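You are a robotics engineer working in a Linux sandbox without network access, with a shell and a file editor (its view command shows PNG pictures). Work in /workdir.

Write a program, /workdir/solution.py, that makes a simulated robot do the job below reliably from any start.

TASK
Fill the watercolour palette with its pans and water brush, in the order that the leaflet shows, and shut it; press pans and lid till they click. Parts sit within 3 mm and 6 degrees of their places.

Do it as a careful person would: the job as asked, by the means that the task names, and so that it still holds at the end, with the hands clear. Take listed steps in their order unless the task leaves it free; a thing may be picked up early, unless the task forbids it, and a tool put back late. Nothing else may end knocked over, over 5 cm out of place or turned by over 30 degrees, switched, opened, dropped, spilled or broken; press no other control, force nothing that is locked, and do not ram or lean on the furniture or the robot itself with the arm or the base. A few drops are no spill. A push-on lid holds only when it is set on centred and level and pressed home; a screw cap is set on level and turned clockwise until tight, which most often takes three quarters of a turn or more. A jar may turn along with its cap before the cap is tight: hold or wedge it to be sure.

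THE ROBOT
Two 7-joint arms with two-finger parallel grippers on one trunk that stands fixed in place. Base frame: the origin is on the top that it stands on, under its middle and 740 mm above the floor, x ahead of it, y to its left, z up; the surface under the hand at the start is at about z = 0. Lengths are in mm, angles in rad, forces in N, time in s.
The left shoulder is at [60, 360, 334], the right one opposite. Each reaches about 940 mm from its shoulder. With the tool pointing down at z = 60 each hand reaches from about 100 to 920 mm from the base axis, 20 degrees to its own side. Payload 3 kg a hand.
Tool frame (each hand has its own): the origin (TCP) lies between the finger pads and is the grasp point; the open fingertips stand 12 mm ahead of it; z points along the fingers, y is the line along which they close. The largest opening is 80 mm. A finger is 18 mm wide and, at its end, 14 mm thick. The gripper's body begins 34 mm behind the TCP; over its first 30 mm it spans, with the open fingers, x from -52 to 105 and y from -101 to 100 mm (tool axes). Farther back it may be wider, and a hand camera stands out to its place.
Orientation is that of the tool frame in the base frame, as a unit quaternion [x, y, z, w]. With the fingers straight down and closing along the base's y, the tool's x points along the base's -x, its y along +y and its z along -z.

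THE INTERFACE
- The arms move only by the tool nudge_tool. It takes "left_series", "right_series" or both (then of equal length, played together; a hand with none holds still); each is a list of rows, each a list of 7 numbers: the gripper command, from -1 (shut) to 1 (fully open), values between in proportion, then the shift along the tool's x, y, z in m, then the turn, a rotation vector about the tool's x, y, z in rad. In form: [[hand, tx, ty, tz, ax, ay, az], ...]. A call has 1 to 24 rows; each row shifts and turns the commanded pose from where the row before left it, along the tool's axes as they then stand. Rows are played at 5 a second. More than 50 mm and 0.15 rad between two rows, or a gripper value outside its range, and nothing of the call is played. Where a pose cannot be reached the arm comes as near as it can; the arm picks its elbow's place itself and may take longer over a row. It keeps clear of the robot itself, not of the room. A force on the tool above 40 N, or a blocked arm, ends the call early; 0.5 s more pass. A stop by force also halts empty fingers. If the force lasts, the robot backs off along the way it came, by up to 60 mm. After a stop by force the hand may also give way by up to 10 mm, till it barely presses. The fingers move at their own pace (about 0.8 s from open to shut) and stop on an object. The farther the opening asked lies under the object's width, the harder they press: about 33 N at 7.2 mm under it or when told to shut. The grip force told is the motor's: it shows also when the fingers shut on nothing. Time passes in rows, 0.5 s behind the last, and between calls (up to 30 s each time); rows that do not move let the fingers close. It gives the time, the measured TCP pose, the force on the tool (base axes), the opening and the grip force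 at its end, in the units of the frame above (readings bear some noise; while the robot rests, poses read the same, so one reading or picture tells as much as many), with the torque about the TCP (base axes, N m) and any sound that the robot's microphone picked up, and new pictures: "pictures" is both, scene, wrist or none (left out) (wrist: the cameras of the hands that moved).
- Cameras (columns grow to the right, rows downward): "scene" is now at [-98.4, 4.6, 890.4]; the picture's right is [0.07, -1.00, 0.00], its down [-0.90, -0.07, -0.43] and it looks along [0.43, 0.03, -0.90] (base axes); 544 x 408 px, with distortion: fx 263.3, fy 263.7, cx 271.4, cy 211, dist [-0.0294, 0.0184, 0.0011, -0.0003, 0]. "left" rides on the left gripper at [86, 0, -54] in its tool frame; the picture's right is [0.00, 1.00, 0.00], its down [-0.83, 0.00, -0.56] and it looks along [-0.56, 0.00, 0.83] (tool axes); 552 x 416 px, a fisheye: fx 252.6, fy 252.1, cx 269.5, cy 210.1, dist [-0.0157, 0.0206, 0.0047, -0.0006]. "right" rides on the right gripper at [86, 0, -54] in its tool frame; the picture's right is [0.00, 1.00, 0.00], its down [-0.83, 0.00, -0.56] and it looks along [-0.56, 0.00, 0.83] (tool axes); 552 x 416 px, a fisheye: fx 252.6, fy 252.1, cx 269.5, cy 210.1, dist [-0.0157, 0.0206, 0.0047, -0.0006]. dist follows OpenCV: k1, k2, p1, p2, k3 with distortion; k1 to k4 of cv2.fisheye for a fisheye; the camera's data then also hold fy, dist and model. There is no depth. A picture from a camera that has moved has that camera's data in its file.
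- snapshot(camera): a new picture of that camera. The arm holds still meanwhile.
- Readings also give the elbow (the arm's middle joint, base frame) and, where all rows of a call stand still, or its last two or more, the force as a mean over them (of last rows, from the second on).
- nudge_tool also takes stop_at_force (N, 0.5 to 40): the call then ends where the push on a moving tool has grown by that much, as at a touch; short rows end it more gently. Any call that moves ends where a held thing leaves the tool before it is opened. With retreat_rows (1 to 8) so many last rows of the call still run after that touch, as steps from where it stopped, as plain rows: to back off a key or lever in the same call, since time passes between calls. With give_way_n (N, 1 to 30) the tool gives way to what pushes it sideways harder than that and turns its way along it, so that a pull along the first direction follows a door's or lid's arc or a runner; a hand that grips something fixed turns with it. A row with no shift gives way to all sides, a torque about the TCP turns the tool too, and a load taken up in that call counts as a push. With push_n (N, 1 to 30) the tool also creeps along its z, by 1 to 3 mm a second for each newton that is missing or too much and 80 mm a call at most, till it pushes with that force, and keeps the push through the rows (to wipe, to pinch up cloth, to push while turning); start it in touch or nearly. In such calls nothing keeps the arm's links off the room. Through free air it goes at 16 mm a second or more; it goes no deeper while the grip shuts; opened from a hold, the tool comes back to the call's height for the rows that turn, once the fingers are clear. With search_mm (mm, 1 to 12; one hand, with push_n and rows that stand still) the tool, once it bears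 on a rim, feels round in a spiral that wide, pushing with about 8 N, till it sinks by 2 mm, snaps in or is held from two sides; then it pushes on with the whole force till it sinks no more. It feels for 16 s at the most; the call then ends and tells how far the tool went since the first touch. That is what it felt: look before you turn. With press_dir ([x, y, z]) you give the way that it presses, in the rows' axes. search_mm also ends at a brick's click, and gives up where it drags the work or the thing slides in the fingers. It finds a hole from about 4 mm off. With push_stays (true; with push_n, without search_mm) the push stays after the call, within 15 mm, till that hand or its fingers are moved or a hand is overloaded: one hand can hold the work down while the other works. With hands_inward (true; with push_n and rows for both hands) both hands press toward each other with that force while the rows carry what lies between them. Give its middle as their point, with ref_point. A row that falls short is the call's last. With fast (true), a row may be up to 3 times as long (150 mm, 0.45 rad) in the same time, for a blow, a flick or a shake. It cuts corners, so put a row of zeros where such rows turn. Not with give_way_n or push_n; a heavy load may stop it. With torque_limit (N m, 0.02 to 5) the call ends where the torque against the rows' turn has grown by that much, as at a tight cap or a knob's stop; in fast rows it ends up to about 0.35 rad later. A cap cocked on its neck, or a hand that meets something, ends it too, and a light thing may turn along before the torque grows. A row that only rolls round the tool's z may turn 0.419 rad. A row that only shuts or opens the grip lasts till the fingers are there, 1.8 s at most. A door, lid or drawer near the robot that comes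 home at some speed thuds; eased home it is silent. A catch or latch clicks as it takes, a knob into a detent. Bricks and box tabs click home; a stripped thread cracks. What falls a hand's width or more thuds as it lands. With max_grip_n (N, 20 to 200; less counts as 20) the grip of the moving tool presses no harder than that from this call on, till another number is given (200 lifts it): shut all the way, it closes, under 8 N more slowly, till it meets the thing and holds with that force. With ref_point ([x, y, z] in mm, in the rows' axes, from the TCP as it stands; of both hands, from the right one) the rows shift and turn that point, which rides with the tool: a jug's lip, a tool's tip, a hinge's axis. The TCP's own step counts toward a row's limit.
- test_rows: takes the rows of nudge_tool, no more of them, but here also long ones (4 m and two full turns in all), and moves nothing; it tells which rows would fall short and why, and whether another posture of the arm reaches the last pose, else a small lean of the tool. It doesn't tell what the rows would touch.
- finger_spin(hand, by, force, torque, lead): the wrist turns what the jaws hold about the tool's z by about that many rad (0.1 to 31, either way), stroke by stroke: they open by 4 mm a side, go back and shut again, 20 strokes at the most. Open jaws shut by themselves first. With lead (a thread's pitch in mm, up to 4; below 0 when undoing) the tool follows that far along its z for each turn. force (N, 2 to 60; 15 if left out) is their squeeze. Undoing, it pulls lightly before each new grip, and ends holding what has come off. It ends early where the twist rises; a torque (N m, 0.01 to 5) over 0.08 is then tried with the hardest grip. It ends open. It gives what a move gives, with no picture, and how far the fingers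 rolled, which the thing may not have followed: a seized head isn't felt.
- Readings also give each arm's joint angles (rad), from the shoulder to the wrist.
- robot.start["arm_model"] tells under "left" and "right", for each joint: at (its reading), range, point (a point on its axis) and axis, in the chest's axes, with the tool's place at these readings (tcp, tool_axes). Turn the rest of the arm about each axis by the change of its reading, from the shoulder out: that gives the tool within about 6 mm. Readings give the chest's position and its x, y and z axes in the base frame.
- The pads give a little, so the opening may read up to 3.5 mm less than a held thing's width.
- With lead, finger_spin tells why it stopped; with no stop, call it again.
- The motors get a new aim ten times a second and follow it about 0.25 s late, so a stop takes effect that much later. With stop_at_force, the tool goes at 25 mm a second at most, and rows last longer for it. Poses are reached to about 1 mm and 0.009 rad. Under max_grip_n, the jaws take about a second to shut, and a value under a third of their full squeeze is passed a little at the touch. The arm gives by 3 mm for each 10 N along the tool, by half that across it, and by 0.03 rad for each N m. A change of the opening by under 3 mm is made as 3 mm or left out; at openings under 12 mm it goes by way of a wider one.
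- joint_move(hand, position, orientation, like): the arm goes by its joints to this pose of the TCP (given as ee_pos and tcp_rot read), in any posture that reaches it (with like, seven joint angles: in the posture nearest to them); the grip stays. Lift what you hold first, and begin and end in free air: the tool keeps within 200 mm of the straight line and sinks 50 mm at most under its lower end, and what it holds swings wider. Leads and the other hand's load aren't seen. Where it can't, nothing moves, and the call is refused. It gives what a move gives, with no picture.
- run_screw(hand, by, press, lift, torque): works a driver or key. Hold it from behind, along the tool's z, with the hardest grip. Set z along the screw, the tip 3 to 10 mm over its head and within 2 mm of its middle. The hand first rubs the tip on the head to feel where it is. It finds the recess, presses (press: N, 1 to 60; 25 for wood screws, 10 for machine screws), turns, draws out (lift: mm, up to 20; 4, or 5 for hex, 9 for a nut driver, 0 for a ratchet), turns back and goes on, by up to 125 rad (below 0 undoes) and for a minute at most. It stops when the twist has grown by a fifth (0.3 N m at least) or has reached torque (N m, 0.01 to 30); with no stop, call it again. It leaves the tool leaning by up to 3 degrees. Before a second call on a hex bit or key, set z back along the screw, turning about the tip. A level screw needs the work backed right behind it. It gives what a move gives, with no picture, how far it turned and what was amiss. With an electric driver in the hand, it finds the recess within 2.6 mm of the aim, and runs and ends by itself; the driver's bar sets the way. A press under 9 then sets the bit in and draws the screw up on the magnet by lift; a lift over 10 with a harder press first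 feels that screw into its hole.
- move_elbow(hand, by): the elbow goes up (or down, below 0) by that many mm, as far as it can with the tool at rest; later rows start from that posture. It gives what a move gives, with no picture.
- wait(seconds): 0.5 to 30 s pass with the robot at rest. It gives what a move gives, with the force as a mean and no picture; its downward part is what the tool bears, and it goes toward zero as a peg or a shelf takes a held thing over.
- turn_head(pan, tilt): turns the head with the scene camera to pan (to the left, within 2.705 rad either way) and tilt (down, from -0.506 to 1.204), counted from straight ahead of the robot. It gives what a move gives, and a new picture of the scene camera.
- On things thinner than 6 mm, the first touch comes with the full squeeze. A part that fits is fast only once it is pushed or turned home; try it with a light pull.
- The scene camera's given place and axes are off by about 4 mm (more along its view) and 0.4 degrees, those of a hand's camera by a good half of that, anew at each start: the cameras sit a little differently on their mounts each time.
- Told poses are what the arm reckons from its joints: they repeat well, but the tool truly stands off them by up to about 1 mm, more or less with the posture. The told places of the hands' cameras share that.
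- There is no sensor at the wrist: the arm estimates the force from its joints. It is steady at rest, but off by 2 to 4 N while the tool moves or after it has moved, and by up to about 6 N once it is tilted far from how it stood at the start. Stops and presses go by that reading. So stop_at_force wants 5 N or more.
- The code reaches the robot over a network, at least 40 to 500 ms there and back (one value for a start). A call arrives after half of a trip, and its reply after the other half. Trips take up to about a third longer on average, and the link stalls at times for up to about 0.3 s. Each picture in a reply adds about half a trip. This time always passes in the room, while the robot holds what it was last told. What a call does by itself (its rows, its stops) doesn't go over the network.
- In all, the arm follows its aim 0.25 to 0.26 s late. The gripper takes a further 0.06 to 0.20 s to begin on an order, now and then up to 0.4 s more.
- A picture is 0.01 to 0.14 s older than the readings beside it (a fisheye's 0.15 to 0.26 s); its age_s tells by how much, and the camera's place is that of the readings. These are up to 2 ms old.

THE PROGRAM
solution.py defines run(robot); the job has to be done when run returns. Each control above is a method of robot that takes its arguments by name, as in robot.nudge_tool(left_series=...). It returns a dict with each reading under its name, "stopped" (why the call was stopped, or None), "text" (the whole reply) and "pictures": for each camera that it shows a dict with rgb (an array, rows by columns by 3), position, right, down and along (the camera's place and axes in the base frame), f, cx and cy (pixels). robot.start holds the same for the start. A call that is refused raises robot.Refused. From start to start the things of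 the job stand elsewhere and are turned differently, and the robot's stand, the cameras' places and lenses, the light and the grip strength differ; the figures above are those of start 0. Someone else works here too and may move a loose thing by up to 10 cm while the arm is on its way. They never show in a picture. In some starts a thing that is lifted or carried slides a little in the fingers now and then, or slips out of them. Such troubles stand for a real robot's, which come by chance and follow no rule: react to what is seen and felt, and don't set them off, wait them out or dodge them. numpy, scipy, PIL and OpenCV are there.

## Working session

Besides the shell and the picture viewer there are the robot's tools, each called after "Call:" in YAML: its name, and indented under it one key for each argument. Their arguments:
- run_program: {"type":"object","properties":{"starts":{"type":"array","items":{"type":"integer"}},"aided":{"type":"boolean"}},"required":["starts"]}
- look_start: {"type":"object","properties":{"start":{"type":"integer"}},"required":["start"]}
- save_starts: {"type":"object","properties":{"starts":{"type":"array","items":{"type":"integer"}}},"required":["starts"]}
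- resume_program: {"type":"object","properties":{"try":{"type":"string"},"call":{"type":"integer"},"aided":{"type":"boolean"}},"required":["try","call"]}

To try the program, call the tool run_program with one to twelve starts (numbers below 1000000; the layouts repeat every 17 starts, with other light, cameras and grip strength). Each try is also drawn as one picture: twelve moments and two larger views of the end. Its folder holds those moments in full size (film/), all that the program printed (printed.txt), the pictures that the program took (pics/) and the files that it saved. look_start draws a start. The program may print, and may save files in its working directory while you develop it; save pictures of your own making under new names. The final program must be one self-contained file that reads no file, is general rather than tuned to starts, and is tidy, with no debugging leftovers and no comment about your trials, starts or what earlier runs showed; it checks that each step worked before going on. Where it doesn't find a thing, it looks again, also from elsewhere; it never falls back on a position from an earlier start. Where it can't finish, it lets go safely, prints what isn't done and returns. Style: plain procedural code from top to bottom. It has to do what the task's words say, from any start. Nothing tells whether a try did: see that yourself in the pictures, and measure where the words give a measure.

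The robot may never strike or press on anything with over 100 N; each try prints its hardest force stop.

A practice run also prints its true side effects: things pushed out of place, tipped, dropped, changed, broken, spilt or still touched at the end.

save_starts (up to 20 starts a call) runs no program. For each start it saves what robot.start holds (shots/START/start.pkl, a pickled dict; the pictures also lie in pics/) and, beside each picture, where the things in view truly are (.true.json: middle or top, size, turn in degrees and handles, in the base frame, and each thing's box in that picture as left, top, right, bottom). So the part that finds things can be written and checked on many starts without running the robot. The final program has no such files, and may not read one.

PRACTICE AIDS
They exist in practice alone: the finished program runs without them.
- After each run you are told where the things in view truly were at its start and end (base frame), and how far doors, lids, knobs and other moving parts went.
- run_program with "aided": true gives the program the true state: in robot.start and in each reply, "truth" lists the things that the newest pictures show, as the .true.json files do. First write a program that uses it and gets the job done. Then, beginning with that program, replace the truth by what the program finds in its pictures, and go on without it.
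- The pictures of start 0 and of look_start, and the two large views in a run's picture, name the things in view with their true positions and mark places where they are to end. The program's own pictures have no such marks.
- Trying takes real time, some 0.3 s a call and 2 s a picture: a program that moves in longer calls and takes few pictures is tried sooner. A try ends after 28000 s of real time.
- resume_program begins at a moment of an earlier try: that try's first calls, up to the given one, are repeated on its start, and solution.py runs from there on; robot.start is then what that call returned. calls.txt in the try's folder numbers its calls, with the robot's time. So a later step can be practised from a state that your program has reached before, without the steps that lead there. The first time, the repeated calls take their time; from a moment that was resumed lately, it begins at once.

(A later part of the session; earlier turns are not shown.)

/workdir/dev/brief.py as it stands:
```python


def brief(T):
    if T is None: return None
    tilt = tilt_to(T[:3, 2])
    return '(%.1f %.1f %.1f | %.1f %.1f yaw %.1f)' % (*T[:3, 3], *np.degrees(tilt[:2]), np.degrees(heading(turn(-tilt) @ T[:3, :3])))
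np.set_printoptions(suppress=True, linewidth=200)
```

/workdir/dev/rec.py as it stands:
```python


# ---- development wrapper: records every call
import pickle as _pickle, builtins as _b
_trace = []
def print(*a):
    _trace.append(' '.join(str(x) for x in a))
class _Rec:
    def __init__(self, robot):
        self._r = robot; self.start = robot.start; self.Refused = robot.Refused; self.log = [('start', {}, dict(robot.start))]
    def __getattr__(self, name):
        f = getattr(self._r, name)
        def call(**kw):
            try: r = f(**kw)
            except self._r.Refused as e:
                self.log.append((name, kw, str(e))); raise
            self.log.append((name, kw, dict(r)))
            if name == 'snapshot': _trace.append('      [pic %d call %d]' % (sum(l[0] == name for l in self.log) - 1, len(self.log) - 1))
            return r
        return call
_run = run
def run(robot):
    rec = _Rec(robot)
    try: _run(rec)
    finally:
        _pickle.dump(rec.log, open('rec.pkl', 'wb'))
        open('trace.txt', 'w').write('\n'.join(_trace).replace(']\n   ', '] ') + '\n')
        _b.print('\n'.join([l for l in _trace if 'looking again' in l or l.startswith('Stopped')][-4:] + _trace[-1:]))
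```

```bash
cd /workdir/dev; ls; wc -l parts/*; cat build.sh; cat tr.sh; cat ed.py; ls /workdir
```

```text
base.py
brief.py
build.sh
collect.py
dims.py
dims2.py
ed.py
gate.py
geo.py
kin.py
lib.py
parts
rec.py
rl.py
t1.py
t2.py
t3.py
t4.py
t5.py
t6.py
t7.py
t8.py
tr.sh
view.py
   52 parts/00_head.py
   64 parts/10_geo.py
  164 parts/20_cam.py
   93 parts/30_models.py
  308 parts/40_find.py
  199 parts/50_move.py
  122 parts/60_plan.py
  317 parts/70_steps.py
 1319 total
#!/bin/bash
cd /workdir/dev
if [ "$1" = final ]; then cat parts/*.py | grep -v '# dev$' > ../solution.py; else cat parts/*.py brief.py rec.py > ../solution.py; fi
python -m py_compile ../solution.py; wc -l ../solution.py
#!/bin/bash
# usage: tr.sh run from-pattern count
sed 's/^ *//; s/\]    \[/] [/g; s/    \[/\n[/g; s/ False (/ (/; s/ -0\.0\([ )]\)/ 0\1/g; s/ 0\.0\([ )]\)/ 0\1/g; s/  */ /g' /workdir/runs/$1/trace.txt | awk -v p="$2" -v n="$3" '$0~p&&!s{s=1} s&&n-->0' | cut -c1-170
def sub(f,a,b):
    f='/workdir/dev/parts/'+f if '/' not in f else f
    s=open(f).read(); assert s.count(a)==1,(f,s.count(a),a); open(f,'w').write(s.replace(a,b))
def redef(f,name,new):
    import re
    f='/workdir/dev/parts/'+f; s=open(f).read()
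    m=re.search(r'^def %s\(.*?(?=^\n\n\S|\Z)'%name,s,re.S|re.M); assert m,name
    open(f,'w').write(s[:m.start()]+new.lstrip('\n')+s[m.end():])
__pycache__
dev
dump.py
pics
runs
shots
solution.py
start0
```

```bash
cd /workdir/dev; cat parts/00_head.py parts/10_geo.py parts/20_cam.py parts/30_models.py
```

```text
"""Fills a pocket watercolour palette in the order of its leaflet, lays the brush in and shuts the lid.

Lengths are in mm and angles in rad. A thing's frame has its origin in its middle, z up, and x along the
line on which the fingers close when they set it in place. A hand's pose is [x, y, z, tilt about x, tilt
about y, yaw], with all angles zero when the fingers point down and close along the base's y. A grip is
the frame of a held thing in the tool's frame. A step that goes wrong raises RuntimeError.
"""
from contextlib import suppress
from functools import lru_cache
from itertools import islice, product
from types import SimpleNamespace

import cv2
import numpy as np
from scipy.optimize import minimize
from scipy.spatial.transform import Rotation

UP = np.array([0.0, 0.0, 1.0])
DOWN = np.diag([-1.0, 1.0, -1.0])

# The parts of the kit, and where they sit in the palette.
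PAN, PAINT = np.array([30.0, 19.0, 12.0]), np.array([13.68, 8.2, 5.7])
BRUSH, COLLAR = np.array([12.0, 166.0, 12.0]), (-34.8, -17.3)
REST, REST_Y = np.array([26.0, 10.0, 17.0]), 38.0
LID, BOARD = np.array([60.0, 188.0, 20.0]), np.array([250.0, 460.0, 6.0])
PALETTE = np.array([60.0, 188.0, 10.0])
PALETTE_STEPS = (((27.0, 91.0), 5.0), ((28.8, 93.7), 1.8), ((28.2, 93.7), -5.0))
WELL, WELL_X, WELL_YS = (30.7, 19.7), 7.8, 25.0 * np.arange(3, -4, -1)
TROUGH, TROUGH_X = (13.0, 171.6), -17.0
PANS = [f'pan {k + 1}' for k in range(len(WELL_YS))]
ORDER = PANS + ['brush', 'lid']
SIZES = {**dict.fromkeys(PANS, PAN), 'brush': BRUSH, 'lid': LID, 'palette': PALETTE}
HOMES = {**{name: (WELL_X, y, 7.0) for name, y in zip(PANS, WELL_YS)}, 'brush': (TROUGH_X, 0, 7.0), 'lid': (0, 0, 8.0)}

# Weights for red, green and blue that bring out the parts' colours.
GOLD, SLATE = np.array([0.74, 0.21, -0.95]), np.array([-0.9, 0.0, 0.9])
TEAL, GREY = np.array([-1.0, 0.4, 0.6]), np.ones(3) / 3

# The left arm has two postures, for things far from its foot and near it. Each arm has its span (least
# distance and greatest stretch of the wrist), the middle of its yaw's range and a lane for turning in.
RIGHT = SimpleNamespace(hand='right', side=-1, span=(295, 712), yaw=0.785, lane=(330, -150, 340))
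FAR = SimpleNamespace(hand='left', side=1, span=(295, 712), yaw=-0.785, lane=(385, -100, 800),
                      gate=np.array([370, 360, 100, 0, 0, np.pi / 2]), joints=[0, -0.12, 0, 3.0, 0, 0.26, 1.57])
NEAR = SimpleNamespace(hand='left', side=1, span=(200, 315), yaw=1.83, lane=(345, 160, 560),
                       gate=np.array([300, 360, 100, 0, 0, np.pi / 2]), joints=[-1.2, 0.36, 1.44, 2.78, 2.26, -0.47, -0.52])
ARMS = (RIGHT, FAR, NEAR)
SHOULDER, FOOT_RADIUS = np.array([60.0, 360.0, 334.0]), 96.0
PARK = {'right': np.array([400.0, -250, 280, 0, 0, 0]), 'left': np.array([250.0, 720, 280, 0, 0, 0])}
PARK_JOINTS = [0, -0.5, -1.05, 2.55, -0.55, 0.95, -0.75]
PAD = (8.75, 9.8, -5.0, 9.8)
CAMERA_PLACE, CAMERA_AXES = (86.0, 0.0, -54.0), np.array([[0, 1, 0], [-0.8269, 0, -0.5623], [-0.5623, 0, 0.8269]])
OPEN, TRAVEL_HEIGHT, LEANS = 80.0, 40.0, np.radians(np.arange(-50, 51, 10))


# ---------------------------------------------------------------- geometry

def turn(vector):
    return Rotation.from_rotvec(vector).as_matrix()


def frame(place=(0, 0, 0), axes=np.eye(3)):
    T = np.eye(4)
    T[:3, :3], T[:3, 3] = axes, place
    return T


def apply(T, points):
    return np.asarray(points, float) @ T[:3, :3].T + T[:3, 3]


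def heading(T):
    return np.arctan2(T[1, 0], T[0, 0])


def level(x, y, z, yaw):
    return frame((x, y, z), turn([0, 0, yaw]))


def wrap(angle, near=0.0):
    return near + (angle - near + np.pi) % (2 * np.pi) - np.pi


def angle_between(a, b):
    return np.arctan2(np.linalg.norm(np.cross(a, b)), np.dot(a, b))


def tilt_to(up):
    """The shortest turn that takes the vertical to the given direction."""
    axis = np.array([-up[1], up[0], 0.0])
    return axis * angle_between(up, UP) / max(np.linalg.norm(axis), 1e-9)


def corners(size):
    return np.array(list(product((-0.5, 0.5), repeat=3))) * size


def box_distance(points, T, size):
    d = np.abs(apply(np.linalg.inv(T), points)) - np.asarray(size) / 2
    return np.linalg.norm(np.maximum(d, 0), axis=-1) + np.minimum(d.max(axis=-1), 0)


def crosses(eye, points, low, high):
    """Which sight lines from the eye to the points pass through the box."""
    d = points - eye + 1e-9
    a, b = (np.asarray(low) - eye) / d, (np.asarray(high) - eye) / d
    enter, leave = np.minimum(a, b).max(axis=-1), np.maximum(a, b).min(axis=-1)
    return (enter < leave) & (enter < 1) & (leave > 0)


def hand_boxes(opening):
    """Fingers, body and camera as (low, high) corners in the tool frame."""
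    h = opening / 2
    return [((-9, h, -8), (9, h + 14, 12)), ((-9, -h - 14, -8), (9, -h, 12)),
            ((-11, h + 4, -34), (11, h + 27, -8)), ((-11, -h - 27, -34), (11, -h - 4, -8)),
            ((-26, -103, -115), (26, 103, -34)), ((-52, -16, -82), (-26, 16, -42)),
            ((-65, -65, -220), (65, 65, -115)), ((26, -15, -90), (110, 15, -44))]


# ---------------------------------------------------------------- pictures

def develop(picture, opening):
    """A picture with its white balanced, and with the frame and opening of the hand that took it."""
    view = dict(picture, opening=opening, eye=np.asarray(picture['position'], float))
    view['axes'] = np.array([picture['right'], picture['down'], picture['along']], float)
    axes = Rotation.from_matrix(view['axes'].T @ CAMERA_AXES).as_matrix()
    view['tool'] = frame(view['eye'] - axes @ CAMERA_PLACE, axes)
    rgb = picture['rgb'].astype(np.float32)
    lit = rgb[::4, ::4].reshape(-1, 3)
    lit = lit[(lit.min(axis=1) > 25) & (lit.max(axis=1) < 250)]
    tint = lit / lit.mean(axis=1, keepdims=True)
    white = np.ones(3)
    for reach in (0.35, 0.2, 0.12):
        near = np.abs(tint / white - 1).max(axis=1) < reach
        white = np.median(tint[near], axis=0) if near.any() else white
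    view['rgb'] = cv2.GaussianBlur(rgb / white.astype(np.float32), (0, 0), 0.6)
    return view


def moved_view(view, T):
    return dict(view, eye=apply(T, view['eye']), axes=view['axes'] @ T[:3, :3].T)


def project(view, points):
    x, y, z = np.moveaxis((points - view['eye']) @ view['axes'].T, -1, 0)
    r = np.hypot(x, y) + 1e-9
    t = np.arctan2(r, z)
    s = t * np.polyval([*view['dist'][3::-1], 1], t * t) / r
    return np.stack([view['cx'] + view['f'] * x * s, view['cy'] + view['fy'] * y * s], axis=-1)


def sight_lines(view, pixels):
    K = np.array([[view['f'], 0, view['cx']], [0, view['fy'], view['cy']], [0, 0, 1.0]])
    flat = cv2.fisheye.undistortPoints(np.asarray(pixels, float).reshape(-1, 1, 2), K,
                                       np.array(view['dist'][:4], float)).reshape(-1, 2)
    d = np.c_[flat, np.ones(len(flat))] @ view['axes']
    return d / np.linalg.norm(d, axis=1, keepdims=True)


def on_height(view, pixels, z):
    d = sight_lines(view, pixels)
    return view['eye'] + d * ((z - view['eye'][2]) / np.minimum(d[:, 2:], -0.02))


def visible(view, points, blockers=(), margin=2.0):
    """Which points are in the picture and behind neither the hand nor a blocker."""
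    rows, columns = view['rgb'].shape[:2]
    u, v = np.moveaxis(project(view, points), -1, 0)
    seen = (np.hypot(u - columns / 2, v - rows / 2) < 0.48 * columns) & (v > 3) & (v < rows - 4)
    back = np.linalg.inv(view['tool'])
    eye, local = apply(back, view['eye']), apply(back, points)
    for low, high in hand_boxes(view['opening'])[:5] if margin is not None else ():
        seen &= ~crosses(eye, local, np.subtract(low, margin), np.add(high, margin))
    for T, size in blockers:
        back, half = np.linalg.inv(T), np.asarray(size) / 2 + 0.5
        seen &= ~crosses(apply(back, view['eye']), apply(back, points), -half, half)
    return seen


def sample(image, pixels):
    p = pixels.astype(np.float32).reshape(-1, pixels.shape[-2], 2)
    out = cv2.remap(image, p[..., 0], p[..., 1], cv2.INTER_LINEAR, borderMode=cv2.BORDER_REPLICATE)
    return out.reshape(pixels.shape[:-1] + image.shape[2:])


def plane_grid(T, xs, ys):
    X, Y = np.meshgrid(xs, ys, indexing='ij')
    return apply(T, np.stack([X, Y, np.zeros_like(X)], axis=-1))


def rectify(view, grid):
    return sample(view['rgb'], project(view, grid)), visible(view, grid)


def chroma(rgb):
    """Colour without brightness, as a complex number: its angle is the hue, its size the saturation."""
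    r, g, b = np.moveaxis(np.asarray(rgb, np.float32), -1, 0)
    return (r - (g + b) / 2 + 0.866j * (g - b)) / (np.maximum(np.maximum(r, g), b) + 4)


def channel(hue):
    """Weights for red, green and blue that respond to this hue and not to grey."""
    return np.cos(hue - np.array([0, 2, 4]) * np.pi / 3)


# ---------------------------------------------------------------- fitting outlines

def edge(a, b, outward, weights, step=2.0):
    """Samples of a straight edge across which the weighted colour falls in the outward direction."""
    a, b = np.asarray(a, float), np.asarray(b, float)
    length = np.linalg.norm(b - a)
    n = max(2, int(length / step))
    points = a + np.outer((np.arange(n) + 0.5) / n, b - a)
    return np.c_[points, np.tile(np.r_[(b - a) / length, outward, weights], (n, 1))]


def find_edges(view, T, samples, reach, blockers, margin):
    """For each visible sample: its point, where its edge lies in the picture, the normal there, the
    pixels per mm and the contrast."""
    samples = samples[visible(view, apply(T, samples[:, :3]), blockers, margin)]
    if not len(samples):
        return None
    points = apply(T, samples[:, :3])
    pixel = project(view, points)
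    along = project(view, points + samples[:, 3:6] @ T[:3, :3].T * 0.1) - pixel
    along /= np.linalg.norm(along, axis=1, keepdims=True) + 1e-9
    normal = along[:, ::-1] * [1, -1]
    outward = project(view, points + samples[:, 6:9] @ T[:3, :3].T * 0.1) - pixel
    normal *= np.sign((normal * outward).sum(axis=1, keepdims=True))
    scale = view['f'] / np.linalg.norm(points - view['eye'], axis=1)
    window = np.maximum(reach * scale, 1.5)
    offsets = np.arange(-int(2 * window.max()) - 3, int(2 * window.max()) + 4) * 0.5
    line = pixel[:, None] + offsets[:, None] * normal[:, None]
    rgb = sum(sample(view['rgb'], line + s * along[:, None]) for s in (-1, 0, 1)) / 3
    profile = (rgb * samples[:, None, 9:12]).sum(axis=2)
    fall, offsets = profile[:, :-2] - profile[:, 2:], offsets[1:-1]
    peak = (fall[:, 1:-1] >= fall[:, :-2]) & (fall[:, 1:-1] > fall[:, 2:])
    nearness = np.clip(1 - 0.6 * (offsets[1:-1] / window[:, None]) ** 2, 0, 1)
    merit = fall[:, 1:-1] * peak * nearness
    i, k = np.arange(len(points)), merit.argmax(axis=1) + 1
    a, b, c = fall[i, k - 1], fall[i, k], fall[i, k + 1]
    offset = offsets[k] + 0.25 * np.clip((c - a) / np.maximum(2 * b - a - c, 1e-6), -1, 1)
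    contrast = np.where(merit.max(axis=1) > 0, b, 0) / (rgb[i, k + 1].max(axis=1) + 8)
    return samples[:, :3], pixel + offset[:, None] * normal, normal, scale, contrast


def shifted(T, change, axes):
    return frame(T[:3, 3] + axes @ change[:3], turn(axes @ change[3:]) @ T[:3, :3])


def fit_outline(views, guess, model, spread, reaches, faint=0.06, blockers=(), axes=np.eye(3), margin=2.0):
    """Moves a thing's frame till its edges lie on those in the pictures. model gives the edges as seen from
    a place in the thing's frame; spread is how far the guess is trusted along and about the axes.
    Returns the frame, and the share and number of the visible samples that found their edge."""
    change, spread, hits = np.zeros(6), np.asarray(spread, float), np.zeros(0)
    steps = np.diag([0.05] * 3 + [0.001] * 3)
    for reach in reaches:
        T = shifted(guess, change, axes)
        found = [(v, find_edges(v, T, model(apply(np.linalg.inv(T), v['eye'])), reach, blockers, margin))
                 for v in views]
        found = [(v, e) for v, e in found if e is not None]
        if not found:
            return guess, 0.0, 0

        def misses(c):
            moved = shifted(guess, c, axes)
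            return np.concatenate([((project(v, apply(moved, e[0])) - e[1]) * e[2]).sum(axis=1) for v, e in found])

        scale, contrast = (np.concatenate([e[k] for _, e in found]) for k in (3, 4))
        noise = np.hypot(0.35, 0.15 * scale)
        clear = np.clip(contrast / faint - 0.5, 0, 1)
        miss = misses(change)
        J = np.stack([(misses(change + s) - miss) / s.sum() for s in steps], axis=1)
        step = np.zeros(6)
        for width in (0.6, 0.4, 0.25, 0.15):
            weight = clear / noise ** 2 / (1 + ((miss + J @ step) / np.maximum(width * reach * scale, noise)) ** 2) / 4
            step = -np.linalg.solve(J.T @ (J * weight[:, None]) + np.diag(spread ** -2),
                                    J.T @ (weight * miss) + change / spread ** 2)
        change = change + step
        hits = (np.abs(miss + J @ step) < 2.2 * noise) & (clear > 0.5)
    return shifted(guess, change, axes), hits.mean(), int(hits.sum())


def pad_edges(opening):
    dark, h = -np.ones(3) / 3, opening / 2
    return np.vstack([edge(np.multiply(a, (1, s, 1)), np.multiply(b, (1, s, 1)), np.multiply(out, (1, s, 1)), dark, 1.0)
                      for s in (1, -1) for a, b, out in (
                          ((PAD[0], h + PAD[1], PAD[2] + 2), (PAD[0], h + PAD[1], PAD[3] - 1), (0, 1, 0)),
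                          ((PAD[0] - 1, h + PAD[1], PAD[2]), (2 - PAD[0], h + PAD[1], PAD[2]), (0, 1, 0)),
                          ((PAD[0], h + 2, PAD[3]), (PAD[0], h + PAD[1] - 1, PAD[3]), (0, 0, 1)),
                          ((-PAD[0], h + 3, PAD[2]), (-PAD[0], h + PAD[1] - 1, PAD[2]), (0, 0, -1)))])


def mount_error(view):
    """The camera's shift on the hand, from where the open finger pads show. None if they are unclear."""
    tool = view['tool']
    edges, along, right = pad_edges(view['opening']), view['axes'][2], view['axes'][0]
    fits = [fit_outline([view], frame(tool[:3, 3] + a * along + b * right, tool[:3, :3]), lambda eye: edges,
                        [5, 5, 5, 0.003, 0.003, 0.003], (4, 2.5, 1.5, 1), faint=0.1, axes=tool[:3, :3], margin=None)
            for a, b in ((0, 0), (5, 0), (-5, 0), (2, 3), (2, -3))]
    seen, share, _ = max(fits, key=lambda fit: fit[1])
    return apply(np.linalg.inv(seen), tool[:3, 3]) if share > 0.75 else None


def palette_edges(eye, filled=0, brush=False):
    """The gold borders of the empty wells and trough, and the palette's outline."""
    pockets = [(WELL_X, y, WELL) for y in WELL_YS[filled:]] + [(TROUGH_X, 0, TROUGH)] * (not brush)
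    top, samples = PALETTE[2] / 2, []
    for axis, sign in product((0, 1), (1, -1)):
        out, run = sign * np.eye(3)[axis], np.eye(3)[1 - axis]
        for x, y, size in pockets:
            middle = np.array([x, y, top]) - out * size[axis] / 2
            if (eye - middle) @ out > 0.1 * eye[2]:
                middle[2] -= 3.4
            samples.append(edge(middle - run * (size[1 - axis] / 2 - 1.5), middle + run * (size[1 - axis] / 2 - 1.5),
                                out, GOLD))
        middle = max((out * half[axis] + UP * z for half, z in PALETTE_STEPS),
                     key=lambda p: (p - eye) @ out / (eye[2] - p[2]))
        samples.append(edge(middle - run * (PALETTE[1 - axis] / 2 - 7), middle + run * (PALETTE[1 - axis] / 2 - 7),
                            out, GOLD, 3.0))
    return np.vstack(samples)


def rectangle(half, weights, step=1.5):
    x, y, z = half
    return np.vstack([edge((s * x, 1.5 - y, z), (s * x, y - 1.5, z), (s, 0, 0), weights, step) for s in (1, -1)]
                     + [edge((1.5 - x, s * y, z), (x - 1.5, s * y, z), (0, s, 0), weights, step) for s in (1, -1)])


def pan_edges(eye, hue, up):
    """The border of the paint, and of a pan that isn't upright the white, tapering face that lies up."""
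    facing = eye[2] - PAINT[2] > (0.3 if up[2] < 0.5 else 0.1) * np.linalg.norm(eye)
    samples = [rectangle(PAINT, channel(hue))[:None if facing else 0]]
    if up[2] < 0.5:
        axis = np.abs(up).argmax()
        face = rectangle(np.roll(PAN / 2, 2 - axis) * [1, 1, np.sign(up[axis])], GREY)
        face = np.hstack([np.roll(part, axis - 2, axis=1) for part in np.hsplit(face, 4)])
        face[:, :2] *= 0.97 + 0.004 * face[:, 2:3]
        samples.append(face)
    return np.vstack(samples)


def held_pan_edges(eye, hue):
    """The long edges of the paint, of which the rim hides the near one; its ends lie in shadow."""
    near = np.sign(eye[1])
    return np.vstack([edge((-10, side * PAINT[1], z), (10, side * PAINT[1], z), (0, side, 0), channel(hue), 1.0)
                      for side, z in ((near, PAN[2] / 2), (-near, PAINT[2]))])


def lid_edges(eye):
    """The lid's top, and the foot of the walls that face the camera, which are darker than the rest."""
    samples = []
    for axis, sign in product((0, 1), (1, -1)):
        out, run = sign * np.eye(3)[axis], np.eye(3)[1 - axis] * (LID[1 - axis] / 2 - 4)
        facing = eye @ out - LID[axis] / 2 > 0.1 * eye[2]
        for z, weights in ((1, GREY), (-1, -GREY)) if facing else ((1, SLATE),):
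            middle = (out + z * UP) * LID / 2
            samples.append(edge(middle - run, middle + run, out, weights, 1.2 if axis else 2.5))
    return np.vstack(samples)


def brush_edges(eye):
    """The barrel, which lies towards +y, the collar and the cap."""
    y, r, end = np.array([0, 1.0, 0]), BRUSH[0] / 2, BRUSH[1] / 2
    front = eye * [1, 0, 1] / np.hypot(eye[0], eye[2])
    side = np.cross(y, front)
    samples = [edge(s * r * side + a * y, s * r * side + b * y, s * side, weights, 2.5)
               for s in (1, -1) for a, b, weights in ((COLLAR[1] + 2, end - 6, TEAL), (-66, COLLAR[0] - 2, GREY))]
    for at, lift, out, weights in ((COLLAR[1], r, -1, TEAL), (COLLAR[0], r, 1, GREY),
                                   (-end, 4.2 * np.sign(eye[1] + end), -1, GREY),
                                   (end - 0.8, 3.5 * np.sign(end - eye[1]), 1, TEAL)):
        middle = at * y + lift * front
        samples.append(edge(middle - 2.2 * side, middle + 2.2 * side, out * y, weights, 0.5))
    return np.vstack(samples)
```

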